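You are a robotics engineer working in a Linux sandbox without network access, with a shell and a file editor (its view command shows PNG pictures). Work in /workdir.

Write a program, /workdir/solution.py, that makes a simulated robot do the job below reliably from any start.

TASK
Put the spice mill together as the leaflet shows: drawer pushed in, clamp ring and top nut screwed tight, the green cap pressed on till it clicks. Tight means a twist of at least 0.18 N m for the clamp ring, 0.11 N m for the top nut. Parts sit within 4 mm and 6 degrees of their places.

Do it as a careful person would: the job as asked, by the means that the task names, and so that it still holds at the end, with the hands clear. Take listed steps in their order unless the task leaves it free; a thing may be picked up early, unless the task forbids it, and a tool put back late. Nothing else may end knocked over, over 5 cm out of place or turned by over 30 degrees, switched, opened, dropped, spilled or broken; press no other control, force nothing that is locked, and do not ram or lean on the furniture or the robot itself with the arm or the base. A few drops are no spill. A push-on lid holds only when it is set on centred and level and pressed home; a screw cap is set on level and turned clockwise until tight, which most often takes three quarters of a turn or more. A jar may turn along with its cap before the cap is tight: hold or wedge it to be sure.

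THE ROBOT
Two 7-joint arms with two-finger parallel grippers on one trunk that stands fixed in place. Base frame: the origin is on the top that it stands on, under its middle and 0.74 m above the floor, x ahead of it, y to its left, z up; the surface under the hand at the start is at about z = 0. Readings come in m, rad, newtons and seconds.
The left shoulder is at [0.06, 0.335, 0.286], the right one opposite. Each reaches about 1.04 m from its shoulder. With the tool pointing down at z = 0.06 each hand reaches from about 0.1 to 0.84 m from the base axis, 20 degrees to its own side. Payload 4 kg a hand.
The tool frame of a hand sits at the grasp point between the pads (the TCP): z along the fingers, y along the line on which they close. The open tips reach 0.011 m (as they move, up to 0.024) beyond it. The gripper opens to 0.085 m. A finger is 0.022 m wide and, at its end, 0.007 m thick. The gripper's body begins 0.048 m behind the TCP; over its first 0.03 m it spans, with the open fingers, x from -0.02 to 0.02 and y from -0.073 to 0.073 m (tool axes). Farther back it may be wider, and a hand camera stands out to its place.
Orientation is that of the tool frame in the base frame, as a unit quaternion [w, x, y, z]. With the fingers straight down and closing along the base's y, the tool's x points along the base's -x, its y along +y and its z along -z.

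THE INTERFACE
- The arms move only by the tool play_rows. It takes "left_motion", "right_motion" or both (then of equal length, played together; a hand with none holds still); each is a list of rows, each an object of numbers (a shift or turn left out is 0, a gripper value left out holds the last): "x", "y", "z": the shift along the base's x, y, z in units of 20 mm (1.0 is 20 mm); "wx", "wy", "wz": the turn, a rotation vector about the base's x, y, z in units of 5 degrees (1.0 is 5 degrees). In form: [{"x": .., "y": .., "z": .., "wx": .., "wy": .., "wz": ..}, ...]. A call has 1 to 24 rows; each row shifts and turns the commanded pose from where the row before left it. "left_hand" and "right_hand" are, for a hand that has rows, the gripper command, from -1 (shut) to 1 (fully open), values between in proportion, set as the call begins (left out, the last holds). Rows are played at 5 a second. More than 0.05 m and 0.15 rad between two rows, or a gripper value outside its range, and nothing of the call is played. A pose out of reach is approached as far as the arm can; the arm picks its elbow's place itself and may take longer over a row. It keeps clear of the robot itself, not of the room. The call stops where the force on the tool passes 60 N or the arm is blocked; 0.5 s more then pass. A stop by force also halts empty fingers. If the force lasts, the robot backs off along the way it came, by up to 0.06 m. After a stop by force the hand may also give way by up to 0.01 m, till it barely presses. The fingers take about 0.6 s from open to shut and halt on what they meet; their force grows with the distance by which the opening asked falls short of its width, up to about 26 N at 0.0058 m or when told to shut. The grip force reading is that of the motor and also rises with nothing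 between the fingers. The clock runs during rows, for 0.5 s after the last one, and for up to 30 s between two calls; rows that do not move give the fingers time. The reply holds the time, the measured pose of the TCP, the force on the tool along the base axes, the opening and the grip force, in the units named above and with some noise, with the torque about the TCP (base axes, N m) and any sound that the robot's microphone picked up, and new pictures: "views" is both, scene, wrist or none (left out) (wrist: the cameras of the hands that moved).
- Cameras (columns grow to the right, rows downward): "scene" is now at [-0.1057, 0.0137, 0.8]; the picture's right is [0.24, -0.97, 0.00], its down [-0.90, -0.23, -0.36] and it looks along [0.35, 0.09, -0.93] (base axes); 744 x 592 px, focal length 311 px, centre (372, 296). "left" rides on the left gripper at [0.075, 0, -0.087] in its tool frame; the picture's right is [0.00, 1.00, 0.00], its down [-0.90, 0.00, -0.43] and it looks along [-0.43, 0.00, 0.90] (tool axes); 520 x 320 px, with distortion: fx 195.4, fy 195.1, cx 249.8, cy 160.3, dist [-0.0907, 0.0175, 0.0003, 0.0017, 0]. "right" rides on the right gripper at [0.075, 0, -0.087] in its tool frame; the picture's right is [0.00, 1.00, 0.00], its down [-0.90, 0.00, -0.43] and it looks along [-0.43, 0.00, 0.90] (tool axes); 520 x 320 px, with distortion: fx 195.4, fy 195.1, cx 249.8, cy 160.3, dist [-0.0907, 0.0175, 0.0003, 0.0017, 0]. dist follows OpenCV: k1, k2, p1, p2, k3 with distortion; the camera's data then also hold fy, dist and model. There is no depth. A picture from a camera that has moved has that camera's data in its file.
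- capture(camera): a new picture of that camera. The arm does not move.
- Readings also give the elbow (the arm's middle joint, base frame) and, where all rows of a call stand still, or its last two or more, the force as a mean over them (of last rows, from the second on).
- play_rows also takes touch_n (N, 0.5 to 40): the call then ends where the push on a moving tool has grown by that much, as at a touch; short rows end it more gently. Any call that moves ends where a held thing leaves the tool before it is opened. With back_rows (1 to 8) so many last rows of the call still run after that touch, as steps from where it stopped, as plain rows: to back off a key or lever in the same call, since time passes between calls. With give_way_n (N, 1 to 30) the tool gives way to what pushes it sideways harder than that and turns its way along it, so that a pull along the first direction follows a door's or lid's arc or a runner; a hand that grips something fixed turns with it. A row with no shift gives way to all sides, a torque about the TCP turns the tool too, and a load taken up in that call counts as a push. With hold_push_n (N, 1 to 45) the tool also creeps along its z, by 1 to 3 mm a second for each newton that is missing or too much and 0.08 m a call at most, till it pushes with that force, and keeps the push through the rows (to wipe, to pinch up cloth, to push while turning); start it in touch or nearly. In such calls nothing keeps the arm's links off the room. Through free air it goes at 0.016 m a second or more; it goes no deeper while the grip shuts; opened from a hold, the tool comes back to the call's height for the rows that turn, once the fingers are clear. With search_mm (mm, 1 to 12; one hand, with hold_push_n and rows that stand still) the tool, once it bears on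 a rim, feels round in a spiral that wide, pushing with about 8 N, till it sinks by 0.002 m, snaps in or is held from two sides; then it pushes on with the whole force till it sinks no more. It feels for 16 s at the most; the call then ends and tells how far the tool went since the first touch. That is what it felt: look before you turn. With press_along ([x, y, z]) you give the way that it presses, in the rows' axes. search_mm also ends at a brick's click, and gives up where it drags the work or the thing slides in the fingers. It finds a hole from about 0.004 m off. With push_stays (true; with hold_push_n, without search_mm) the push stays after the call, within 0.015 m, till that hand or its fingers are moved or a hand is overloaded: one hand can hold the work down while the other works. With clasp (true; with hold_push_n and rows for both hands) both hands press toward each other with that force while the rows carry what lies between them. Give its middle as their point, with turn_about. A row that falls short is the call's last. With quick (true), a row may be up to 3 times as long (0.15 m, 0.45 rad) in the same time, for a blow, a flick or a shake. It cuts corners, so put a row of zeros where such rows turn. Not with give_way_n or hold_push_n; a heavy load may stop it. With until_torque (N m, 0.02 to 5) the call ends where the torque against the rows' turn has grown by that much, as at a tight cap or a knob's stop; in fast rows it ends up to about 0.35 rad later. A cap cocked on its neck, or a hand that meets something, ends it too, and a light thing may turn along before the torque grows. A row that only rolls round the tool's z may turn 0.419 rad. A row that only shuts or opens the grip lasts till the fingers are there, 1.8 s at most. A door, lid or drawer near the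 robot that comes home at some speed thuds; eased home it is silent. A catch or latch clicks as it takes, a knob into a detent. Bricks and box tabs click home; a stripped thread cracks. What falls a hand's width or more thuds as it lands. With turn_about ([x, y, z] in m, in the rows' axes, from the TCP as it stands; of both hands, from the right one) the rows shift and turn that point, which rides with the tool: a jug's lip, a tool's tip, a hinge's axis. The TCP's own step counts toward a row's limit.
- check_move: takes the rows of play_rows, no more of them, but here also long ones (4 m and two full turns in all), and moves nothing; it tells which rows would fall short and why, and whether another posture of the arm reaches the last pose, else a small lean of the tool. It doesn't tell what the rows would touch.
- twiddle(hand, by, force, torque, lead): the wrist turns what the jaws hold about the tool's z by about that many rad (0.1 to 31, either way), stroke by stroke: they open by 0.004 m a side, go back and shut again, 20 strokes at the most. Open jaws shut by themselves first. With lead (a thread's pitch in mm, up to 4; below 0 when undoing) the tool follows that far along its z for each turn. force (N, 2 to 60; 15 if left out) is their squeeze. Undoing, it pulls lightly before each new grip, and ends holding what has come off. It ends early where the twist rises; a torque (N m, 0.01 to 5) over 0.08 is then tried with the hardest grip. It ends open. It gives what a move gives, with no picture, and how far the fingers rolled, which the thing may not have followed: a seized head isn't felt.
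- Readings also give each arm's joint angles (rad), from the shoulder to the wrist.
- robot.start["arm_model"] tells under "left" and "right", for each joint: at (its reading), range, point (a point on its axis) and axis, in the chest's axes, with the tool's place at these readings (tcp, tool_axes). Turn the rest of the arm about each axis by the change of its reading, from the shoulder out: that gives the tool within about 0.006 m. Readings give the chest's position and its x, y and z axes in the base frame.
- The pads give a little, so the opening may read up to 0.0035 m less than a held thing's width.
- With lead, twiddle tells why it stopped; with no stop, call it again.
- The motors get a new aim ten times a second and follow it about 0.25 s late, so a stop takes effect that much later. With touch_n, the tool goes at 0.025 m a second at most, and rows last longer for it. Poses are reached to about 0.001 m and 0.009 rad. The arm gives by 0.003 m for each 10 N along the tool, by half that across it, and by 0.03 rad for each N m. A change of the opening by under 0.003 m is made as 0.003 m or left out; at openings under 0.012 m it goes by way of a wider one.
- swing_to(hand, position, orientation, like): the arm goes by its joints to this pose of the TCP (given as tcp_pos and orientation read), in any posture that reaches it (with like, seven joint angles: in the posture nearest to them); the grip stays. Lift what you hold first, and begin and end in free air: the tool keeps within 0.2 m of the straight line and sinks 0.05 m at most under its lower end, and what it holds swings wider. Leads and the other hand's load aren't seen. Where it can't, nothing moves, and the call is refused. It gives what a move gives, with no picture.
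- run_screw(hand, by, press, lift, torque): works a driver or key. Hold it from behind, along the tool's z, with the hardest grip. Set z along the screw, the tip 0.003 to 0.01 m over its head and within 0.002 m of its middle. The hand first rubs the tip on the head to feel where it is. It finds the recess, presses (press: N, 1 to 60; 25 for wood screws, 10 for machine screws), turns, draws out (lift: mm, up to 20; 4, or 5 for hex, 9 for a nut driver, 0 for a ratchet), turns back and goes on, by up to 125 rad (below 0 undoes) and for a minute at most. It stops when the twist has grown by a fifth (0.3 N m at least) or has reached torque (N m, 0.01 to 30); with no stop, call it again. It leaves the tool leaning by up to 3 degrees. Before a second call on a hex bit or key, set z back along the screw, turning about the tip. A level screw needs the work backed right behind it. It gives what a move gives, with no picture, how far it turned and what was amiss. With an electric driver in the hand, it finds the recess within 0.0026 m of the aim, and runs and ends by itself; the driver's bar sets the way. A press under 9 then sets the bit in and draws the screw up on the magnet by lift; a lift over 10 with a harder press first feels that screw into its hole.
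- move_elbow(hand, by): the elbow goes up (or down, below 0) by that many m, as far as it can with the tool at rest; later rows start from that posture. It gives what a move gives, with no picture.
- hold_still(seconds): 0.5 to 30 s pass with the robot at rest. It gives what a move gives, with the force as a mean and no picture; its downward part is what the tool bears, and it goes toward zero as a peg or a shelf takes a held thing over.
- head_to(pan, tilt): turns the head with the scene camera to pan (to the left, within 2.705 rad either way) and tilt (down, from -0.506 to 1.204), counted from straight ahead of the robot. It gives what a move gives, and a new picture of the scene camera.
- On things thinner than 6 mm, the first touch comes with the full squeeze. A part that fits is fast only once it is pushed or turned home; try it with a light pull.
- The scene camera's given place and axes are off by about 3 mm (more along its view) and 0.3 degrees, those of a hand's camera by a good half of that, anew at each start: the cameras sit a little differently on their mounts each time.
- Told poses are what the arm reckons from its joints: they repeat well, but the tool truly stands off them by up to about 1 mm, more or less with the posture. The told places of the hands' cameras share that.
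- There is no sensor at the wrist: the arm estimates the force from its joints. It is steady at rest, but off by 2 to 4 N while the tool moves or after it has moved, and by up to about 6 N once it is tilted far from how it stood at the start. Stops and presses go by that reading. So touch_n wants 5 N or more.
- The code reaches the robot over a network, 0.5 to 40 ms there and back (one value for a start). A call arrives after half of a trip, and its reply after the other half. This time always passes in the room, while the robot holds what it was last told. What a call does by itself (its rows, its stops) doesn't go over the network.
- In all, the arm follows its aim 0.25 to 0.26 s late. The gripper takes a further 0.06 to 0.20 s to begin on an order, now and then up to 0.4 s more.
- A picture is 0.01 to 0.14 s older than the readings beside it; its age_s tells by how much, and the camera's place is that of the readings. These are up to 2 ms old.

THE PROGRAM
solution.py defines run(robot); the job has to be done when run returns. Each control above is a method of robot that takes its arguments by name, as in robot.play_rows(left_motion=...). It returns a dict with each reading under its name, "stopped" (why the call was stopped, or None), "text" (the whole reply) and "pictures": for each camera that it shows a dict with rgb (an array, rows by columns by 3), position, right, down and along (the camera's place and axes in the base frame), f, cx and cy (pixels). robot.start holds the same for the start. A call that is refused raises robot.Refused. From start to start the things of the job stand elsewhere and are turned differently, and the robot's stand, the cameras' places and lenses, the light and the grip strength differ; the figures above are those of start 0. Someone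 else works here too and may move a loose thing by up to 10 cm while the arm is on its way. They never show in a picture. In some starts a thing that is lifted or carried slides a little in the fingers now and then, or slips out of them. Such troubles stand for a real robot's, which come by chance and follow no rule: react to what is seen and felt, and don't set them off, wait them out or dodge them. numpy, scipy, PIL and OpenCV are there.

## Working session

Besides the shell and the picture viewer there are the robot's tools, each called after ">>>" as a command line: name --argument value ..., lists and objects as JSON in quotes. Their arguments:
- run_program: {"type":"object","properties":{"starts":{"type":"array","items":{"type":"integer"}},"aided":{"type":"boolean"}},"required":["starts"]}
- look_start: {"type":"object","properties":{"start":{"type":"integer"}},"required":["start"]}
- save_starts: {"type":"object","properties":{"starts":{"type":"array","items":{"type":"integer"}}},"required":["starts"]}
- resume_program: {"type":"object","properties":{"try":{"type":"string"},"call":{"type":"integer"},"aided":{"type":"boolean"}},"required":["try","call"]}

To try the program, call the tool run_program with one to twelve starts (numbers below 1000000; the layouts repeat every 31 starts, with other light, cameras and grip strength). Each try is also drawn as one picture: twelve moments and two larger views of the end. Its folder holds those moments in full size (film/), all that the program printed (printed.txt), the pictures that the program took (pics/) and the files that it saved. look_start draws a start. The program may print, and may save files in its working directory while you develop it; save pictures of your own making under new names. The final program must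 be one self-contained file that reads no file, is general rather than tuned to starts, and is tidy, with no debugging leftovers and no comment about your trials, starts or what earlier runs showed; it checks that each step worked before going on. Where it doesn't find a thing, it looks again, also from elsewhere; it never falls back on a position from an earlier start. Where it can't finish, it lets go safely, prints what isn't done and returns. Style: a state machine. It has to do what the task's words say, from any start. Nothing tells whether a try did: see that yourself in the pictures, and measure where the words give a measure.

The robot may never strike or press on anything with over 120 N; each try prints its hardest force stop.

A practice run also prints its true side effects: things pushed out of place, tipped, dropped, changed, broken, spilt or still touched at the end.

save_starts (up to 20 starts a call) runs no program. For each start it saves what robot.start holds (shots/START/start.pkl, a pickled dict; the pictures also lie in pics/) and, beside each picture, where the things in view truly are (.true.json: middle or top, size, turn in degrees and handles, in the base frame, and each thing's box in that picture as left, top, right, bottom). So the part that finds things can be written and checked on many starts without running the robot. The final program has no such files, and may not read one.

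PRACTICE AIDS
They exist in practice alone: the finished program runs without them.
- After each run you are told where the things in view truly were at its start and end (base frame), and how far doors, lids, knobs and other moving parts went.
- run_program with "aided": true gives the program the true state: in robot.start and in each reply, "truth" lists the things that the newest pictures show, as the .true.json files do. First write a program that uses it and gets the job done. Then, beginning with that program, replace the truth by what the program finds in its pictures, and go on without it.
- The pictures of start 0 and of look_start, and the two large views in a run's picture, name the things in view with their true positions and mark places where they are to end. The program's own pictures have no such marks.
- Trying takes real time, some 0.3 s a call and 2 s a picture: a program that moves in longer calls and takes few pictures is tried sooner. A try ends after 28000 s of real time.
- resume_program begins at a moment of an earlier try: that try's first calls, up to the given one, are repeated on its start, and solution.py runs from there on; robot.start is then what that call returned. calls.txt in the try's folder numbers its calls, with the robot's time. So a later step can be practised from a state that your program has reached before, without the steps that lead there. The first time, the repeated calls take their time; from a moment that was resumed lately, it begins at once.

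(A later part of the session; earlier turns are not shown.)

```bash
cd /workdir; cat src/i_scout.py; cat dbg.py
```

```text
# ----------------------------------------------------------------------------
# Looking for things
# ----------------------------------------------------------------------------

SEARCH_ORDER = ('box', 'hopper', 'lid', 'drawer', 'crank', 'thrust washer', 'cap', 'clamp ring', 'top nut', 'spindle',
                'burr ring', 'lock collar', 'knob')
LEANS = [-EZ] + [about(heading(a), 25) @ -EZ for a in range(0, 360, 45)]
SCANS = ((0.32, 0.0), (0.34, 0.05), (0.32, -0.04))


class Scout(Mover):
    """Keeps the world up to date with the cameras."""

    def __init__(self, robot):
        super().__init__(robot)
        self.scans = itertools.cycle(SCANS)

    def look(self, hand, subject=None):
        return self.screened(self.rig.look(hand), subject)

    def screened(self, view, subject):
        """Tells a picture which things may stand in front of its subject."""
        view.screens = self.world.standing(without=[subject]) + [
            (hand.load.part.shape, hand.pose @ hand.load.hold)
            for hand in self.rig.hands if hand.load and hand.load.part is not subject]
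        return view

    def look_at(self, subject, point=None, radius=None, wanted=EZ, unlike=()):
        """A picture of a ball round a point (by default the subject), from near the wanted side."""
        point = subject.middle if point is None else point
        hands = [hand for hand in self.rig.hands if hand.load] or self.rig.hands
        hand, tool = self.viewpoint(hands, subject, point, radius or subject.shape.radius, wanted, unlike)
        self.travel(hand, tool)
        return self.look(hand, subject)

    def viewpoint(self, hands, subject, point, radius, wanted, unlike):
        """The hand and its pose for a close look that is out of its own shadow and `unlike` these views."""
        world = self.world
        distance = max(0.175, 0.1 + 1.6 * radius)
        slant = 25 if subject is world.in_holder else 0
        options = []
        for hand, z in itertools.product(hands, LEANS):
            unrolled = hand.unrolled(point - 0.1 * z, z)
            for roll, aside in itertools.product(range(-90, 91, 30), (0, -0.45, 0.45)):
                R = unrolled @ about(EZ, roll)
                sight = R @ [radius - 0.12 * distance, -aside * distance, -distance]
                tool = Pose(point + sight - R @ MOUNT.p, R)
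                strain = hand.strain(tool)
                if strain < 0.85:
                    cost = (strain + length(level(point - hand.shoulder)) + abs(angle(sight, wanted) - slant) / 40
                            + angle(z, -EZ) / 80 + abs(aside) / 2 + length(turn_between(hand.aim.R, R)) / 8
                            + 0.5 * hand.resting + 4 * any(angle(sight, view.camera.p - point) < 23 for view in unlike))
                    options.append((cost, len(options), hand, tool))
        things = world.obstacles(without=[subject] + world.fitted() * subject.fitted)
        outline = point + radius * np.array([0.8 * heading(a) for a in range(0, 360, 30)] + [0 * EZ])
        best = (np.inf, None, None)
        for cost, _, hand, tool in sorted(options):
            if cost < best[0] and world.way_room(hand, [tool], WIDEST, alone=True) >= 0.02:
                eye = tool(MOUNT.p)
                behind = eye + (outline - eye) * (eye[2] - world.ground(point)) / (eye[2] - point[2])
                cost += 3 * np.any([shape.hides(pose.inv(behind), pose.inv(eye)) for shape, pose in things], axis=0).mean()
                best = min(best, (cost, hand, tool), key=by_cost)
        if best[1] is None:
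            raise Mishap('no camera gets a view of the ' + subject.name)
        return best[1:]

    # ---- the whole table ----

    def find_room(self):
        """Finds the board and the leaflet behind it with the head's camera."""
        for pan in (0, 25, -25):
            view = self.rig.overview(pan)
            board = find_board(view)
            leaflet = find_leaflet(view, board.pose)
            if min(board.support, leaflet.support) > 0.3:
                self.world.board = board.pose
                self.world.fixtures['leaflet'] = (LEAFLET, leaflet.pose)
                return
        raise Mishap('the board and the leaflet are not to be seen')

    def scan(self):
        """Pictures of the board and its surroundings from above, each time from other places."""
        world, views = self.world, []
        ahead, offset = next(self.scans)
        for hand in self.rig.hands:
            own = []
            for out in np.linspace(0.465, 0.025, 5) + offset:
                tool = Pose([ahead, world.board.p[1] + hand.side * out, 0.2], frame(-EZ, -hand.side * EY))
                while world.way_room(hand, [tool], WIDEST, alone=True) < 0.02:
                    tool = tool.shifted(0.03 * EZ)
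                self.travel(hand, tool, WIDEST)
                own.append(self.rig.look(hand))
            hand.white = board_white(own, world.board)
            for view in own:
                view.white = hand.white
            views += own
        return views

    def survey(self, least=FAINT):
        """Finds all loose parts anew; scans a second time if one is missing."""
        world, views = self.world, []
        if world.box.fitted:
            self.find_mill()
        for _ in range(2):
            views += self.scan()
            if not world.box.fitted:
                prior = freedom((10, 10, 0.1), (0.01, 0.01, 1))
                world.board = fit_shape(BOARD, world.board, views, prior, (8, 5, 3, 2, 1.2)).pose
            loose = {world.parts[name]: world.parts[name].pose for name in SEARCH_ORDER if not world.parts[name].fitted}
            for part in loose:
                part.pose = None
            for part, before in loose.items():
                fit = Search(world, part, views).anywhere(world.board.p, (0.27, 0.53))
                if fit.support >= (FAINT if before else least):
                    world.note(part, fit.pose, before)
                if part is world.box and world.clutter is None:
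                    world.clutter = find_clutter(world, views)
            if all(part.pose for part in loose):
                return

    # ---- single things ----

    def fit_closely(self, part):
        """Fits a loose part to close pictures from more and more sides, till it is sure how the part lies.

        A part that was missed before is looked at from a new side.
        """
        world, views = self.world, []
        wanted = EZ + 0.5 * bool(part.misses) * heading(130 * part.misses)
        while True:
            views.append(self.look_at(part, wanted=wanted, unlike=views))
            fit, lead = Search(world, part, views).closely(part.middle)
            if fit.support < FAINT or len(views) == 4:
                return fit
            may_lean = abs(world.inside_board(part.middle)) < part.shape.radius or part is world.in_holder
            plain = fit.support >= PLAIN and not may_lean and max(fit.pose.tilt, part.pose.tilt) <= 1
            if lead > SURE and (plain or len(views) > 1):
                return fit
            world.note(part, fit.pose, part.pose)
            toward_robot = np.sign(part.pose.z @ level(world.rig.middle - part.middle))
            wanted = EZ + 1.3 * level(part.pose.z) * toward_robot * (1, 1, -1, 0)[len(views)]

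    def inspect(self, part):
        """Finds from close by how a loose part lies; where it is gone, looks round for it."""
        world = self.world
        if part.pose is None:
            raise Mishap('the %s is not to be seen' % part.name)
        for _ in range(3):
            fit = self.fit_closely(part)
            if fit.support < CLEAR:
                around = Search(world, part, [self.look_at(part, radius=0.13)]).anywhere(part.middle, (0.14, 0.14))
                if around.support > max(FAINT, fit.support) and length(around.pose(part.shape.middle) - part.middle) > 0.01:
                    world.note(part, around.pose, part.pose)
                    continue
                fit = around if fit.support < FAINT else fit
            if fit.support < FAINT:
                break
            world.note(part, fit.pose, part.pose)
            return
        part.pose, part.misses = None, part.misses + 1
        raise Mishap('the %s is not where it was seen' % part.name)

    def find_front(self):
        """Turns the box's frame so that its front is the side with the brass plate."""
        box = self.world.box
        sides = [box.pose @ Pose(R=about(EZ, 90 * quarter)) for quarter in range(4)]
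        signs = [[] for _ in sides]
        for side, seen in sorted(zip(sides, signs), key=lambda pair: -pair[0].R[0, 1]):
            if not seen and max(itertools.chain([0], *signs)) < 0.12:
                view = self.look_at(box, side([0, -0.06, 0.05]), 0.05, wanted=EZ - side.R[:, 1])
                pose = fit_shape(BOX, box.pose, [view], freedom(2, 0.5)).pose
                for found, sign in zip(signs, plate_signs(view, pose)):
                    found += [] if sign is None else [sign]
        box.pose = sides[np.argmax([max(found, default=0.06) for found in signs])]

    def calibrate(self, hand):
        """Finds where the hand's camera truly sits, from views of the box with the wrist rolled."""
        box = self.world.box
        above = box.pose([0, 0, 0.15])
        rows, found = [], []
        for roll in (-110, 0, 110):
            self.travel(hand, Pose(above, hand.unrolled(above, -EZ) @ about(EZ, roll)), WIDEST)
            view = self.look(hand, box)
            fit = fit_shape(BOX, box.pose, [view], freedom(10, (0.2, 0.2, 5)), (6, 4, 3, 2, 1.2, 0.8))
            if fit.support < MILL_SEEN:
                raise Mishap('the box is not where it was put')
            rows.append(np.hstack([np.eye(3)[:, :2], -view.tool.R]))
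            found.append(fit.pose.p - BOARD_TOP * EZ)
        rows, found = np.vstack(rows), np.concatenate(found)
        solution = np.linalg.lstsq(rows, found, rcond=None)[0]
        if np.abs(rows @ solution - found).max() > 1.2 * MM:
            raise Mishap('the views of the box do not agree')
        hand.mount = hand.mount.shifted(solution[2:])
        box.pose = Pose([*solution[:2], BOARD_TOP], about(EZ, fit.pose.yaw))

    def see_mill(self, view):
        """Finds the box with all that is on it in a picture, near its last place or else farther off."""
        world, box = self.world, self.world.box
        before = box.pose

        def near(step, reach, degrees):
            poses = [box.pose @ Pose(R=about(EZ, a)) for a in np.arange(-degrees, degrees + 1, step)]
            fit = find_shape(BOX, self.screened(view, box), poses, grid(step, reach, reach, 0),
                             freedom((5, 5, 0.3), (0.1, 0.1, 3)))
            world.move_mill(fit.pose)
            return fit.support >= MILL_SEEN and fit.samples >= 40

        if near(2, 16, 6):
            return True
        world.move_mill(before)
        near(4, 112, 44)
        if near(2, 8, 4):
            return True
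        world.move_mill(before)
        return False

    def find_mill(self):
        """Finds where the mill stands and which way its crank points, from one side after another."""
        box, crank, views = self.world.box, self.world.parts['crank'], []
        radius = 0.07 if crank.fitted else 0.1
        for _ in range(4):
            point = self.world.seat(crank).p if crank.fitted else box.pose(0.1 * EZ)
            views.append(self.look_at(box, point, radius, unlike=views))
            if not self.see_mill(views[-1]):
                radius = 0.16
            elif not crank.fitted or self.see_crank(views[-1]):
                return
        raise Mishap('the mill is not to be seen')

    def see_fitted(self, view, part, poses, shifts, prior, shape=None):
        """Finds a part on the mill, or another shape in its stead, among these poses and shifts."""
        fit = find_shape(shape or part.shape, self.screened(view, part), poses, shifts, prior,
                         colour=None if shape else part.tint)
        seen = fit.support >= PART_SEEN and fit.samples >= 15
        if seen:
            part.pose = fit.pose
        return seen

    def see_crank(self, view):
        """Finds which way the crank points, if its arm is in sight; the knob and the cap go along with it."""
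        world, crank = self.world, self.world.parts['crank']
        before = crank.pose
        riders = [part for part in world.fitted() if part.seat[0]]
        for part in riders:
            part.pose = None
        shape = CRANK_WITH_KNOB if riders else CRANK
        poses = [Pose(world.seat(crank).p, about(EZ, a)) for a in range(0, 360, 2)]
        seen = self.see_fitted(view, crank, poses, grid(1.5, 3, 3, 0), freedom((2, 2, 0.3), (0.7, 0.7, 3)), shape)
        arm = crank.pose(np.linspace(0.4 * PIN, PIN, 7) + 5 * MM * EZ)
        if np.mean(view.shows(view.pixels(arm)) & view.unscreened(arm)) < 0.5:
            crank.pose, seen = before, False
        for part in riders:
            part.pose = world.seat(part)
        return seen

    def see_seated(self, view, part):
        """Whether a picture shows a part on its seat."""
        if part.name == 'crank':
            return self.see_crank(view)
        if part.name == 'drawer':
            seat = self.world.seat(part)
            shifts = (grid(1, 0, 20, 0) - 0.018 * EY) @ seat.R.T
            return self.see_fitted(view, part, [seat], shifts, freedom((1.5, 3, 1), (0.5, 0.5, 1.5), seat.R))
        return self.see_fitted(view, part, [part.pose], grid(1.5, 1.5, 1.5, 0), freedom((2, 2, 0.3), 0.2))


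# ---- development only ----
import pickle, time, os, re, traceback
np.set_printoptions(precision=1, suppress=True, linewidth=200)
NAMES = {'box': 'spice mill box', 'drawer': 'mill drawer', 'spindle': 'mill spindle', 'hopper': 'mill hopper', 'lid': 'hopper lid', 'crank': 'mill crank', 'knob': 'crank knob', 'cap': 'knob cap'}
def save(name, obj): pickle.dump(obj, open(name + '.pkl', 'wb'))
def pp(p): return None if p is None else (p.p, p.R)
def up(t): return None if t is None else Pose(*t)
def log(*a):
    with open('log.txt', 'a') as f: print(*a, file=f)
class Spy:
    def __init__(self, robot):
        self.r = robot; self.n = 0; self.t0 = time.time(); self.T = {}; self.Refused = robot.Refused; self.start = dict(robot.start); self.note(robot.start); self.last = robot.start
    def note(self, o):
        for t in o.get('truth') or []: self.T[t['name']] = t
    def __getattr__(self, k):
        def f(**a):
            o = getattr(self.r, k)(**a); self.n += 1; self.note(o); self.last = o
            with open('joints.txt', 'a') as out:
                for h in ('left', 'right'):
                    if h + '_motion' in a or a.get('hand') == h:
                        print(self.n, o['time'], int(time.time() - self.t0), k[:4], h[0], len(a.get(h + '_motion', ())), np.array(o[h + '_tcp_pos']) * 1e3, np.round(np.degrees(o[h + '_joint angles'])).astype(int), np.array(o[h + '_contact_force']), o[h + '_opening'], self.said()[:150], file=out)
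            s = self.said()
            if s and 'as much as was asked' not in s and k != 'head_to' or 'heard' in s: log('  #%d said:' % self.n, s[:200])
            return o
        return f
    def truth(self, name): return self.T.get(NAMES.get(name, name))
    def said(self):
        return ' | '.join(l for l in self.last['text'].splitlines() if not re.match(r'(left|right)_|(left|right) joints allow|chest|head pan|time:|truth|picture|stops so far', l))[:600]
def snapshot(w):
    s = w.rig.robot; W = w.world
    return dict(n=s.n, T=dict(s.T), arm_model=s.start['arm_model'], board=pp(W.board), fixtures={k: pp(v[1]) for k, v in W.fixtures.items()},
        clutter=W.clutter and [b.span for b in W.clutter.solids], reserved=[pp(r[1]) for r in W.reserved], in_holder=bool(W.in_holder), open=[x.name for x in w.open],
        parts={k: (pp(p.pose), p.fitted, p.screwed) for k, p in W.parts.items()},
        hands={h.name: (pp(h.mount), pp(h.aim), h.white, h.load and (h.load.part.name, h.load.part.handles.index(h.load.handle), pp(h.load.hold), h.load.pitch, h.load.opening), pp(h.pose), h.opening) for h in w.rig.hands})
def revive(w, d):
    W = w.world; W.board = up(d['board'])
    for k, v in d['fixtures'].items(): W.fixtures[k] = ({'leaflet': LEAFLET, 'holder': HOLDER}.get(k, POST), up(v))
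    W.clutter = d['clutter'] and Shape(*[Block(*(s / MM)) for s in d['clutter']]); W.reserved = list(zip((MILL_ROOM, DRAWER_ROOM), map(up, d['reserved']))); W.in_holder = W.parts['spindle'] if d['in_holder'] else None; W.holder = W.fixtures.get('holder', [0, None])[1]
    for k, (p, f, sc) in d['parts'].items(): W.parts[k].pose = up(p); W.parts[k].fitted = f; W.parts[k].screwed = sc
    for h in w.rig.hands:
        m, a, h.white, l, pose, h.opening = d['hands'][h.name]; h.mount = up(m); h.aim = up(a); h.pose = up(pose); h.load = None
        if l: p = W.parts[l[0]]; h.load = Grasp(p, p.handles[l[1]], h, up(l[2]), l[3], l[4])
    w.open = [State[x] for x in d['open']]
def resumed(robot, path):
    d = pickle.load(open(path, 'rb')); s = Spy(robot); s.start['arm_model'] = d['arm_model']; s.n = d['n']; s.T = {**d['T'], **s.T}
    w = Dev(s); revive(w, d); return w
class Dev(Job):
    stop_at = None; skip = ()
    def __init__(w, robot):
        Job.__init__(w, robot); w.s = robot; look = w.rig.look; w.depth = 0
        def kept(hand):
            v = look(hand); v.n = w.s.n
            save('v%03d' % w.s.n, dict(rgb=np.clip(v.rgb * 64, 0, 65535).astype(np.uint16), camera=pp(v.camera), tool=pp(v.tool), focal=v.focal, centre=v.centre, dist=v.dist, clear=np.packbits(v.clear), hand=hand.name, world=snapshot(w)))
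            return v
        w.rig.look = kept
    def err(w, part, pose=None):
        t = w.s.truth(part.name); pose = pose or part.pose
        if pose is None: return 'LOST'
        own = 'at %s tilt %d' % (np.round(pose(part.shape.middle) * 1e3).astype(int), round(pose.tilt))
        if not t: return own
        return own + '/%d err %s%s' % (t['tilt'], (pose(part.shape.middle) - t['centre']) * 1e3, '' if part.round else ' yaw %.1f' % wrap(pose.yaw - t['yaw']))
    def say(w, *a): log('  #%d t%d' % (w.s.n, w.rig.reply['time']), *a)
    def next_state(w, state):
        if state.name == w.stop_at: return State.DONE
        if state.name in w.skip:
            h = next(h for h in w.rig.hands if h.load); g = w.settle(h); g.part.pose = g.part.pose.shifted(0.006 * EZ); w.leave(h, g.part, g.opening); w.open.remove(state); return w.open[0]
        save('mark_%03d_%s' % (w.s.n, state.name), snapshot(w)); log('STATE', state.name, 'call', w.s.n, 't', w.rig.reply['time'], 'real', int(time.time() - w.s.t0))
        n = sum(w.mishaps.values()); nxt = Job.next_state(w, state)
        if sum(w.mishaps.values()) > n: log('MISHAP in', state.name, 'call', w.s.n)
        return nxt
    def tighten(w, part, **k):
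        real = w.rig.twiddle
        if SHORT and part.name == 'top nut':
            def short(hand, **o):
                r = dict(real(hand, **{**o, 'by': 1.5})); r['fingers rolled'] = 20; r['stopped'] = r['stopped'] or 'torque asked'
                part.pose = Pose(w.world.seat(part).p + 0.0055 * EZ, part.pose.R); return r
            w.rig.twiddle = short
        try: Job.tighten(w, part, **k)
        finally: w.rig.twiddle = real
    def survey(w, *a):
        Job.survey(w, *a)
        for p in w.world.parts.values():
            if not p.fitted: log('    ', p.name, w.err(p))
    def inspect(w, p):
        FITS.clear()
        try: Job.inspect(w, p)
        finally: w.say('inspect', p.name, w.err(p), 'q', ' '.join(FITS))
    def find_front(w): Job.find_front(w); w.say('front', w.err(w.world.box))
    def calibrate(w, h): Job.calibrate(w, h); w.say('calib', h.name, (h.mount.p - MOUNT.p) * 1e3, w.err(w.world.box))
    def close_on(w, g):
        r = Job.close_on(w, g); w.say('close_on', g.part.name, g.hand.name, 'pitch', g.pitch, 'open %.0f' % (g.opening * 1e3), 'now %.1f' % (g.hand.opening * 1e3), r); return r
    def set_down(w, h, goal):
        p = h.load.part; Job.set_down(w, h, goal); w.say('set_down', p.name, np.round(p.middle * 1e3), 'tilt %d' % p.pose.tilt)
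    def see_hold(w, g, v, *a):
        m = g.part.shape.middle; b = g.hold; FITS.clear(); r = Job.see_hold(w, g, v, *a)
        w.say('hold', g.part.name, r, 'seen', (LAST[0].pose(m) - b(m))[:1] * 1e3, 'change', (g.hold(m) - b(m)) * 1e3, np.degrees(turn_between(b.R, g.hold.R)), FITS, w.err(g.part, v.tool @ g.hold)); return r
    def see_slide(w, g, v):
        m = g.part.shape.middle; b = g.hold; FITS.clear(); Job.see_slide(w, g, v)
        w.say('slide', g.part.name, 'change' if b is not g.hold else 'kept', (LAST[0].pose(m) - b(m)) * 1e3, np.degrees(turn_between(b.R, LAST[0].pose.R)), FITS, w.err(g.part, v.tool @ g.hold))
    def brace(w, h, p): Job.brace(w, h, p); w.say('brace', h.name, w.world.box.pose.inv(h.pose.p) * 1e3, h.pose.z, 'F', h.force)
    def see_mill(w, v):
        b = w.world.box.pose; FITS.clear(); r = Job.see_mill(w, v); w.say('mill', r, FITS, 'moved', (w.world.box.pose.p - b.p)[:2] * 1e3, w.err(w.world.box)); return r
    def see_fitted(w, v, p, *a):
        FITS.clear(); r = Job.see_fitted(w, v, p, *a); w.say('seated', p.name, r, FITS, w.err(p)); return r
    def feel_in(w, h, goal, *a):
        r = Job.feel_in(w, h, goal, *a); w.say('feel_in', r, goal.inv(h.pose.p) * [1e3, 1e3, -1e3], 'F', h.force); return r
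    def peck(w, h, seat, *a):
        n = w.s.n; z = h.pose.p[2] - seat.p[2]; r = Job.peck(w, h, seat, *a); w.say('peck', r, 'at %.1f' % (z * 1e3), 'x', w.s.n - n, seat.inv(h.pose.p)[:2] * 1e3); return r
FITS = []; LAST = [0]
def _spy():
    global find_shape
    fs, best, init = find_shape, Search.closely, Mishap.__init__
    def find_shape(*a, **k): f = LAST[0] = fs(*a, **k); FITS.append('%.2f/%d' % (f.support, f.samples)); return f
    def b(self, spots): f, l = best(self, spots); FITS.append('%.2f(t%d,b%d,L%d)' % (f.support, round(f.pose.tilt), bearing(f.pose.z), l)); return f, l
    Search.closely = b
    def i(self, *a): init(self, *a); log('  RAISE', *a)
    Mishap.__init__ = i
_spy()
def run(robot):
    w = Dev(Spy(robot)); w.stop_at = STOP; w.skip = SKIP; go(w)
def go(w):
    state = w.open[0]
    while state not in (State.DONE, State.FAILED): state = w.next_state(state)
    if state is State.FAILED: w.give_up()
    log('END', state.name, w.doubts, 't', w.rig.reply['time'], 'real', int(time.time() - w.s.t0)); print(state.name, w.doubts)
STOP = None; SKIP = (); SHORT = False
```

```bash
cd /workdir; mkdir -p bak; cp -r src bak/10; ./mk dev ""; tail -3 solution.py
```

```text
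    log('END', state.name, w.doubts, 't', w.rig.reply['time'], 'real', int(time.time() - w.s.t0)); print(state.name, w.doubts)
STOP = None; SKIP = (); SHORT = False
```

>>> run_program --starts '[16,17]'

```text
start 16: the program ran to its end; ended at 1357 s after 476 calls; force stops 0; side effects: none; picture: runs/037_start16/film.png
truly, at the start (base frame, m): spice mill box middle [0.34, 0.13, 0.053], turned -90.0 degrees; mill drawer middle [0.354, 0.473, 0.032], turned 0.0 degrees; burr ring middle [0.233, 0.335, 0.023], turned -136.0 degrees; mill spindle middle [0.39, 0.27, 0.078], turned -90.0 degrees; mill hopper middle [0.503, -0.019, 0.03], turned -96.0 degrees; hopper lid middle [0.382, -0.263, 0.024], turned 1.0 degrees; thrust washer middle [0.451, 0.165, 0.016], turned -37.0 degrees; mill crank middle [0.183, -0.065, 0.023], turned -87.0 degrees; lock collar middle [0.314, 0.353, 0.016], turned 99.0 degrees; crank knob middle [0.174, -0.318, 0.013], turned 120.0 degrees; clamp ring middle [0.196, 0.147, 0.019], turned 25.0 degrees; top nut middle [0.191, -0.173, 0.015], turned -82.0 degrees; knob cap middle [0.136, -0.142, 0.007], turned -177.0 degrees; spice mill leaflet middle [0.58, 0.31, 0.133], turned -90.0 degrees; white work board middle [0.34, 0.12, 0.012], turned -90.0 degrees; yellow t-shirt middle [0.31, -0.447, 0.032], its own corners (two of the hem, then the upper outer ends) [[0.315, -0.526, 0.001], [0.306, -0.454, 0.001], [0.409, -0.398, 0.001], [0.234, -0.502, 0.001]], the middle of its top edge [0.333, -0.363, 0.005], 20% lying open
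truly, at the end (base frame, m): spice mill box middle [0.329, 0.041, 0.053], turned -2.0 degrees; mill drawer middle [0.327, 0.021, 0.042], turned -2.0 degrees; mill hopper middle [0.329, 0.042, 0.121], turned 22.0 degrees; hopper lid middle [0.329, 0.042, 0.15], turned -24.0 degrees; thrust washer middle [0.33, 0.042, 0.166], turned 41.0 degrees; mill crank middle [0.362, 0.04, 0.193], turned -2.0 degrees; crank knob middle [0.392, 0.039, 0.195], turned 12.0 degrees; top nut middle [0.33, 0.042, 0.199], turned -57.0 degrees; knob cap middle [0.392, 0.039, 0.215], turned -154.0 degrees; checked towel middle [0.325, 0.67, 0.024], its own corners [[0.222, 0.757, 0.005], [0.299, 0.677, 0.001], [0.443, 0.678, 0.001], [0.359, 0.562, 0.002]], 16% lying open; yellow t-shirt middle [0.31, -0.447, 0.032], its own corners (two of the hem, then the upper outer ends) [[0.315, -0.526, 0.001], [0.306, -0.454, 0.001], [0.409, -0.398, 0.001], [0.234, -0.502, 0.001]], the middle of its top edge [0.333, -0.363, 0.005], 20% lying open
DONE []

start 17: the program crashed; ended at 680 s after 261 calls; force stops 0; side effects: none; picture: runs/037_start17/film.png
truly, at the start (base frame, m): spice mill box middle [0.351, 0.107, 0.053], turned -66.0 degrees; mill drawer middle [0.316, 0.454, 0.032], turned 41.0 degrees; burr ring middle [0.27, 0.34, 0.023], turned -90.0 degrees; mill spindle middle [0.39, 0.27, 0.078], turned -90.0 degrees; mill hopper middle [0.451, -0.107, 0.035], turned -66.0 degrees; hopper lid middle [0.375, -0.274, 0.024], turned -83.0 degrees; thrust washer middle [0.433, 0.257, 0.016], turned 34.0 degrees; mill crank middle [0.244, -0.295, 0.035], turned -91.0 degrees; lock collar middle [0.362, 0.331, 0.016], turned -48.0 degrees; crank knob middle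 [0.157, -0.193, 0.013], turned 140.0 degrees; clamp ring middle [0.202, 0.081, 0.02], turned 149.0 degrees; top nut middle [0.173, -0.141, 0.009], turned 82.0 degrees; knob cap middle [0.3, -0.23, 0.019], turned -13.0 degrees; spice mill leaflet middle [0.58, 0.31, 0.133], turned -90.0 degrees; white work board middle [0.34, 0.12, 0.012], turned -90.0 degrees
truly, at the end (base frame, m): spice mill box middle [0.349, 0.059, 0.053], turned -47.0 degrees; mill drawer middle [0.334, 0.045, 0.042], turned -47.0 degrees; mill spindle middle [0.348, 0.059, 0.132], turned -30.0 degrees; mill hopper middle [0.348, 0.059, 0.121], turned 24.0 degrees; hopper lid middle [0.348, 0.059, 0.15], turned -111.0 degrees; thrust washer middle [0.433, 0.257, 0.016], turned 34.0 degrees; mill crank middle [0.244, -0.295, 0.035], turned -91.0 degrees; lock collar middle [0.362, 0.331, 0.016], turned -48.0 degrees; crank knob middle [0.157, -0.193, 0.013], turned 140.0 degrees; top nut middle [0.173, -0.141, 0.009], turned 82.0 degrees; knob cap middle [0.3, -0.23, 0.019], turned -14.0 degrees; white work board middle [0.34, 0.12, 0.012], turned -90.0 degrees; spice mill leaflet middle [0.58, 0.31, 0.133], turned -90.0 degrees; checked towel middle [0.324, 0.671, 0.024], its own corners [[0.222, 0.757, 0.005], [0.299, 0.677, 0.001], [0.442, 0.679, 0.001], [0.358, 0.562, 0.002]], 16% lying open
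Traceback (most recent call last):
  File "solution.py", line 2662, in run
    w = Dev(Spy(robot)); w.stop_at = STOP; w.skip = SKIP; go(w)
                                                          ~~^^^
  File "solution.py", line 2665, in go
    while state not in (State.DONE, State.FAILED): state = w.next_state(state)
                                                           ~~~~~~~~~~~~^^^^^^^
  File "solution.py", line 2610, in next_state
    n = sum(w.mishaps.values()); nxt = Job.next_state(w, state)
                                       ~~~~~~~~~~~~~~^^^^^^^^^^
  File "solution.py", line 2511, in next_state
    self.steps[state]()
    ~~~~~~~~~~~~~~~~~^^
  File "solution.py", line 2469, in <lambda>
    State.THRUST_WASHER: lambda: self.fit(self.part_of(State.THRUST_WASHER), entry=36, slack=5),
                                 ~~~~~~~~^^^^^^^^^^^^^^^^^^^^^^^^^^^^^^^^^^^^^^^^^^^^^^^^^^^^^^
  File "solution.py", line 2316, in fit
    hand = self.put_on(part, **heights)
  File "solution.py", line 2236, in put_on
    grasp = self.pick(part)
  File "solution.py", line 2038, in pick
    self.inspect(part)
    ~~~~~~~~~~~~^^^^^^
  File "solution.py", line 2628, in inspect
    try: Job.inspect(w, p)
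         ~~~~~~~~~~~^^^^^^
  File "solution.py", line 1853, in inspect
    fit = self.fit_closely(part)
  File "solution.py", line 1836, in fit_closely
    fit, lead = Search(world, part, views).closely(part.middle)
                ~~~~~~~~~~~~~~~~~~~~~~~~~~~~~~~~~~^^^^^^^^^^^^^
  File "solution.py", line 2656, in b
    def b(self, spots): f, l = best(self, spots); FITS.append('%.2f(t%d,b%d,L%d)' % (f.support, round(f.pose.tilt), bearing(f.pose.z), l)); return f, l
                               ~~~~^^^^^^^^^^^^^
  File "solution.py", line 1620, in closely
    rough += self.stances(best.pose(self.shape.middle))
                          ~~~~~~~~~^^^^^^^^^^^^^^^^^^^
TypeError: 'NoneType' object is not callable
```

```bash
cd /workdir; grep -v "mill True\|seated lid True" runs/037_start16/log.txt | cut -c1-210
```

```text
STATE SURVEY call 0 t 0.0 real 0
     box at [343 132  53] tilt 0
     drawer at [358 475  32] tilt 0
     burr ring at [237 336  23] tilt 0
     clamp ring at [198 150  17] tilt 27
     spindle at [393 272  77] tilt 0
     hopper at [502 -20  29] tilt 14
     lid at [ 380 -264   24] tilt 0
     thrust washer at [454 167  16] tilt 0
     crank at [181 -66  23] tilt 0
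     lock collar at [318 354  16] tilt 0
     top nut at [ 189 -175    9] tilt 0
     knob at [ 173 -320   13] tilt 90
     cap at [ 135 -143    7] tilt 0
STATE BOX call 29 t 56.3 real 178
  #33 t94 inspect box at [338 129  53] tilt 0 q 0.34(t0,b-124,L190) 0.24(t0,b-72,L148)
  #35 t101 front at [338 129  53] tilt 0
  #40 t120 close_on box left pitch 0 open 59 now 44.8 True
  #45 t129 set_down box [330.  39.  53.] tilt 0
  #53 t147 calib left [ 2.3  2.8 -1.2] at [329  40  53] tilt 0
  #61 t170 calib right [1.4 2.1 0.1] at [329  41  53] tilt 0
STATE DRAWER call 61 t 170.4 real 366
  #67 t187 inspect drawer at [354 473  32] tilt 0 q 0.36(t0,b-47,L119) 0.32(t0,b-88,L289)
  #71 t199 close_on drawer left pitch 0 open 20 now 7.0 True
  #72 t200 hold drawer True seen [0.1] change [0.  0.1 0. ] [-0.1 -0.   0.3] ['0.57/408'] at [354 473  32] tilt 1
  #75 t206 slide drawer kept [ 0.1  0.2 -0.2] [-0.3 -0.8  0. ] ['0.61/432'] at [328 -91 112] tilt 0
  #77 t208 slide drawer kept [0.1 0.3 0.1] [-0.  -0.7  0. ] ['0.63/432'] at [327 -91  45] tilt 0
STATE PUSH_DRAWER call 82 t 216.7 real 469
  #85 t220 seated drawer True ['0.62/243'] at [328 -11  42] tilt 0
  #95 t240 seated drawer True ['0.44/142'] at [329  19  42] tilt 0
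STATE BURR_RING call 95 t 240.8 real 513
  #97 t245 inspect burr ring at [234 335  23] tilt 0 q 0.48(t0,b-162,L118)
  #100 t250 close_on burr ring right pitch 0 open 50 now 34.9 True
  #101 t251 hold burr ring True seen [-0.2] change [-0.1 -0.   0. ] [ 0.  0. -0.] ['0.63/130'] at [234 335  23] tilt 0
  #104 t255 slide burr ring kept [-0. -0.  0.] [ 0.  0. -0.] ['0.57/130'] at [312   9 136] tilt 0
  #108 t261 peck True at 7.7 x 1 [-0.1 -0.1]
  #109 t263 feel_in True [-0.2  0.3 -0.1] F [0.3 0.2 1.1]
  #114 t268 seated burr ring True ['0.62/118'] at [330  39  89] tilt 0
STATE CLAMP_RING call 114 t 268.4 real 580
  #118 t284 inspect clamp ring at [196 147  19] tilt 26 q 0.25(t25,b-179,L89) 0.27(t26,b178,L66)
  #123 t320 close_on clamp ring left pitch -30 open 68 now 53.1 True
  #128 t328 set_down clamp ring [282. 240.  20.] tilt 0
  #132 t335 inspect clamp ring at [282 240  20] tilt 0 q 0.36(t0,b161,L18) 0.41(t0,b-169,L75)
  #137 t356 close_on clamp ring right pitch 0 open 68 now 54.1 True
  #138 t356 hold clamp ring True seen [0.4] change [ 0.2 -0.   0. ] [ 0.  0. -0.] ['0.52/268'] at [283 240  20] tilt 0
  #141 t361 slide clamp ring kept [-0.  -0.   0.3] [ 0.  0. -0.] ['0.51/269'] at [312  10 137] tilt 0
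  #144 t365 feel_in True [-0.2 -0.7 -0.5] F [0.5 0.  0.5]
STATE TIGHTEN_CLAMP_RING call 144 t 365.8 real 767
  #148 t377 brace left [-43.8  88.7  56.1] [-0.  -0.9 -0.3] F [-0.1  0.  -0.6]
  #149 said: fingers rolled: 9.006 | strokes: 4
  #151 said: fingers rolled: 9.006 | strokes: 4
  #153 said: fingers rolled: 0.716 | strokes: 2 | stopped: the twist at the wrist rose to the torque asked for
  #155 said: fingers rolled: 0.035 | strokes: 2 | stopped: the twist at the wrist rose to the torque asked for
  #164 t500 seated clamp ring True ['0.49/148'] at [329  42  96] tilt 0
STATE SPINDLE call 164 t 500.4 real 1143
  #171 t520 inspect spindle at [390 271  78] tilt 0 q 0.30(t0,b-41,L57) 0.33(t0,b-142,L100)
  #174 t530 close_on spindle left pitch 0 open 25 now 10.9 True
  #175 t531 hold spindle True seen [-2.] change [-1.2  0.1  0. ] [ 0. -0. -0.] ['0.61/185'] at [390 269  78] tilt 0
  #178 t537 slide spindle kept [-0.   0.1 -0.5] [-0. -0. -0.] ['0.59/183'] at [303  66 197] tilt 0
  #182 t546 feel_in True [-0.4  1.2 -0.2] F [ 0.7 -1.4  2.3]
  #187 t551 seated spindle True ['0.54/140'] at [328  41 131] tilt 0
STATE HOPPER call 187 t 551.5 real 1227
  #191 t558 inspect hopper at [502 -19  29] tilt 14 q 0.52(t14,b-1,L378) 0.45(t14,b0,L685)
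  #196 t583 close_on hopper right pitch 0 open 17 now 3.8 True
  #201 t593 set_down hopper [ 298. -161.   35.] tilt 0
  #204 t597 inspect hopper at [ 301 -162   35] tilt 0 q 0.42(t0,b-172,L189)
  #207 t602 close_on hopper right pitch 0 open 17 now 3.5 True
  #208 t602 hold hopper True seen [-0.1] change [-0.   0.1  0. ] [-0.4  0.  -0. ] ['0.47/359'] at [ 301 -162   35] tilt 1
  #211 t607 slide hopper change [0.1 1.3 2.5] [-1.9  0.1  0. ] ['0.80/356'] at [306  15 253] tilt 2
  #217 t626 feel_in True [ 1.   0.3 -1. ] F [-0.7  1.1  0.9]
  #222 t631 seated hopper True ['0.59/363'] at [330  42 121] tilt 0
STATE LID call 222 t 631.7 real 1379
  #226 t637 inspect lid at [ 382 -263   24] tilt 0 q 0.28(t0,b154,L124) 0.35(t0,b132,L238)
  #229 t644 close_on lid right pitch 0 open 42 now 28.2 True
  #230 t645 hold lid True seen [-0.1] change [-0.1  0.   0. ] [-0.  0.  0.] ['0.64/221'] at [ 383 -263   24] tilt 0
  #233 t649 slide lid kept [-0.  -0.   0.4] [ 0. -0. -0.] ['0.73/220'] at [312  11 240] tilt 0
  #237 t662 feel_in True [ 0.  -0.1 -0.1] F [-1.   0.2  0.8]
STATE THRUST_WASHER call 242 t 667.3 real 1452
  #245 t678 inspect thrust washer at [451 164  16] tilt 0 q 0.60(t0,b-76,L41)
  #249 t687 close_on thrust washer left pitch 0 open 38 now 23.7 True
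  #250 t688 hold thrust washer True seen [-1.5] change [-0.8  0.   0. ] [ 0.  0. -0.] ['0.57/69'] at [451 165  16] tilt 0
  #253 t693 slide thrust washer kept [-0.  -0.  -0.6] [-0.  0.  0.] ['0.67/69'] at [304  67 232] tilt 0
  #257 t702 feel_in True [ 0.6  0.4 -1.1] F [-0.4  0.5  2.5]
  #262 t707 seated thrust washer True ['0.51/59'] at [329  41 166] tilt 0
STATE CRANK call 262 t 707.6 real 1519
  #267 t717 inspect crank at [183 -65  23] tilt 0 q 0.37(t0,b161,L14) 0.38(t0,b-97,L52)
  #272 t734 close_on crank left pitch 0 open 21 now 6.7 True
  #278 t748 set_down crank [ 318. -181.   35.] tilt 0
  #280 t750 inspect crank at [ 319 -181   35] tilt 0 q 0.58(t0,b-11,L32)
  #285 t765 close_on crank right pitch 0 open 36 now 22.4 True
  #286 t766 hold crank True seen [-1.1] change [-0.7 -0.1 -0. ] [ 0.  -0.   0.2] ['0.74/166'] at [ 319 -180   35] tilt 0
  #289 t772 slide crank kept [ 0.  -0.  -0.3] [-0.2 -0.2 -0.2] ['0.76/174'] at [296 -16 249] tilt 0
  #293 t782 peck True at 11.2 x 1 [-0.2 -0.9]
  #294 t784 feel_in True [ 0.  -0.6  0.8] F [-0.7  0.2  1.5]
  #299 t789 seated crank True ['0.75/183'] at [331  10 193] tilt 0
STATE LOCK_COLLAR call 299 t 789.0 real 1649
  #303 t801 inspect lock collar at [314 353  16] tilt 0 q 0.63(t0,b88,L31)
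  #306 t806 close_on lock collar left pitch 0 open 34 now 19.5 True
  #307 t807 hold lock collar True seen [-1.2] change [-0.7 -0.   0. ] [ 0.  0. -0.] ['0.59/47'] at [315 352  16] tilt 0
  #311 t816 seated crank True ['0.58/228'] at [330  11 193] tilt 0
  #311 t816 slide lock collar kept [-0.  -0.   0.3] [ 0. -0. -0.] ['0.67/47'] at [305  66 233] tilt 0
  #314 t822 feel_in True [ 0.   0.1 -0.1] F [-1.   0.4  1.4]
  #319 t826 seated lock collar False ['0.14/47'] at [330  41 187] tilt 0
  #321 t830 seated lock collar True ['0.59/42'] at [329  42 187] tilt 0
STATE TOP_NUT call 321 t 830.0 real 1726
  #325 t838 inspect top nut at [ 190 -173   15] tilt 39 q 0.27(t39,b-179,L37) 0.26(t39,b-179,L75)
  #330 t864 close_on top nut right pitch -45 open 42 now 28.2 True
  #335 t872 set_down top nut [ 259. -140.   20.] tilt 0
  #337 t876 inspect top nut at [ 259 -141   20] tilt 0 q 0.65(t0,b-113,L121)
  #340 t883 close_on top nut right pitch 0 open 42 now 27.2 True
  #341 t884 hold top nut True seen [-0.7] change [-0.3 -0.  -0. ] [-0. -0. -0.] ['0.52/78'] at [ 259 -142   20] tilt 0
  #344 t889 seated crank True ['0.77/169'] at [331   9 193] tilt 0
  #344 t889 slide top nut kept [-0.  -0.  -0.4] [-0.  0. -0.] ['0.71/78'] at [312  11 243] tilt 0
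  #347 t894 feel_in True [-0.1  0.1 -0.7] F [-2.2  1.   3.1]
STATE TIGHTEN_TOP_NUT call 347 t 894.9 real 1843
  #350 t906 brace left [  2.5  76.1 172.3] [-0.1 -0.9 -0.3] F [0.  1.6 0.1]
  #351 said: fingers rolled: 9.006 | strokes: 4
  #353 said: fingers rolled: 9.006 | strokes: 4
  #355 said: fingers rolled: 9.006 | strokes: 5
  #357 said: fingers rolled: 9.006 | strokes: 5
  #359 said: fingers rolled: 3.124 | strokes: 4 | stopped: the twist at the wrist rose to the torque asked for
  #361 said: fingers rolled: 0.14 | strokes: 2 | stopped: the twist at the wrist rose to the torque asked for
  #370 t1139 seated top nut True ['0.72/65'] at [329  43 200] tilt 0
  #372 t1142 seated crank True ['0.71/133'] at [319  73 193] tilt 0
STATE KNOB call 372 t 1142.0 real 2981
  #376 t1150 inspect knob at [ 174 -318   12] tilt 90 q 0.40(t90,b27,L44) 0.38(t90,b-150,L90)
  #379 t1160 close_on knob right pitch -120 open 40 now 25.3 True
  #384 t1169 set_down knob [ 318. -241.   25.] tilt 89
  #389 t1179 inspect knob at [ 317 -240   25] tilt 89 q 0.29(t90,b-60,L33) 0.39(t91,b119,L98)
  #392 t1191 close_on knob right pitch 60 open 40 now 25.3 True
  #398 t1205 set_down knob [ 358. -201.   28.] tilt 15
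  #402 t1210 inspect knob at [ 358 -205   25] tilt 0 q 0.48(t0,b-54,L43) 0.47(t0,b146,L110)
  #405 t1215 close_on knob right pitch 0 open 40 now 25.3 True
  #406 t1216 hold knob True seen [-0.1] change [-0.1 -0.   0. ] [ 0. -0.  0.] ['0.60/54'] at [ 357 -205   25] tilt 0
  #409 t1223 seated crank True ['0.62/169'] at [317  72 193] tilt 0
  #409 t1223 slide knob kept [-0.  -0.1  0.2] [-0. -0. -0.] ['0.68/54'] at [280 120 261] tilt 0
  #413 t1233 feel_in True [-0.3 -1.3  0.1] F [-3.1  1.6  2.8]
  #418 t1238 seated knob True ['0.55/65'] at [308 104 194] tilt 0
STATE CAP call 418 t 1238.6 real 3203
  #423 t1249 inspect cap at [ 137 -141    7] tilt 0 q 0.37(t0,b-176,L24) 0.43(t0,b-54,L65)
  #429 t1269 close_on cap left pitch 0 open 30 now 30.1 False
  #433 t1273 inspect cap at [ 137 -141    7] tilt 0 q 0.64(t0,b-35,L24) 0.60(t0,b176,L73)
  #437 t1280 close_on cap left pitch 0 open 30 now 30.1 False
  #441 t1285 inspect cap at [ 137 -141    7] tilt 0 q 0.66(t0,b-158,L22) 0.60(t0,b-152,L82)
  #444 t1292 close_on cap left pitch 0 open 30 now 16.0 True
  #445 t1293 hold cap True seen [-0.1] change [-0. -0.  0.] [ 0.  0. -0.] ['0.48/41'] at [ 137 -140    7] tilt 0
  #448 t1300 seated crank True ['0.64/171'] at [317  73 193] tilt 0
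  #448 t1300 slide cap kept [-0.   0.  -0.2] [-0. -0. -0.] ['0.62/41'] at [291 132 257] tilt 0
  #453 t1309 peck True at 4.7 x 2 [-0.1  0.8]
  #454 t1311 feel_in True [-0.6  0.2 -0.5] F [-0.9  1.6  2.5]
  #455 said: heard: snap | stopped in row 11 (left hand): the force on the tool changed by as much as was asked; the commanded pose now lies on the row's line, as far along as the tool got
  #461 t1319 seated cap True ['0.73/45'] at [307 103 215] tilt 0
STATE TURN_CRANK call 461 t 1319.1 real 3385
  #463 t1321 seated crank True ['0.76/100'] at [317  74 193] tilt 0
  #473 t1348 seated crank True ['0.60/135'] at [362  40 193] tilt 0
STATE CHECK call 473 t 1348.4 real 3464
  #475 t1351 seated drawer True ['0.51/140'] at [327  23  42] tilt 0
END DONE [] t 1356.7 real 3476
```

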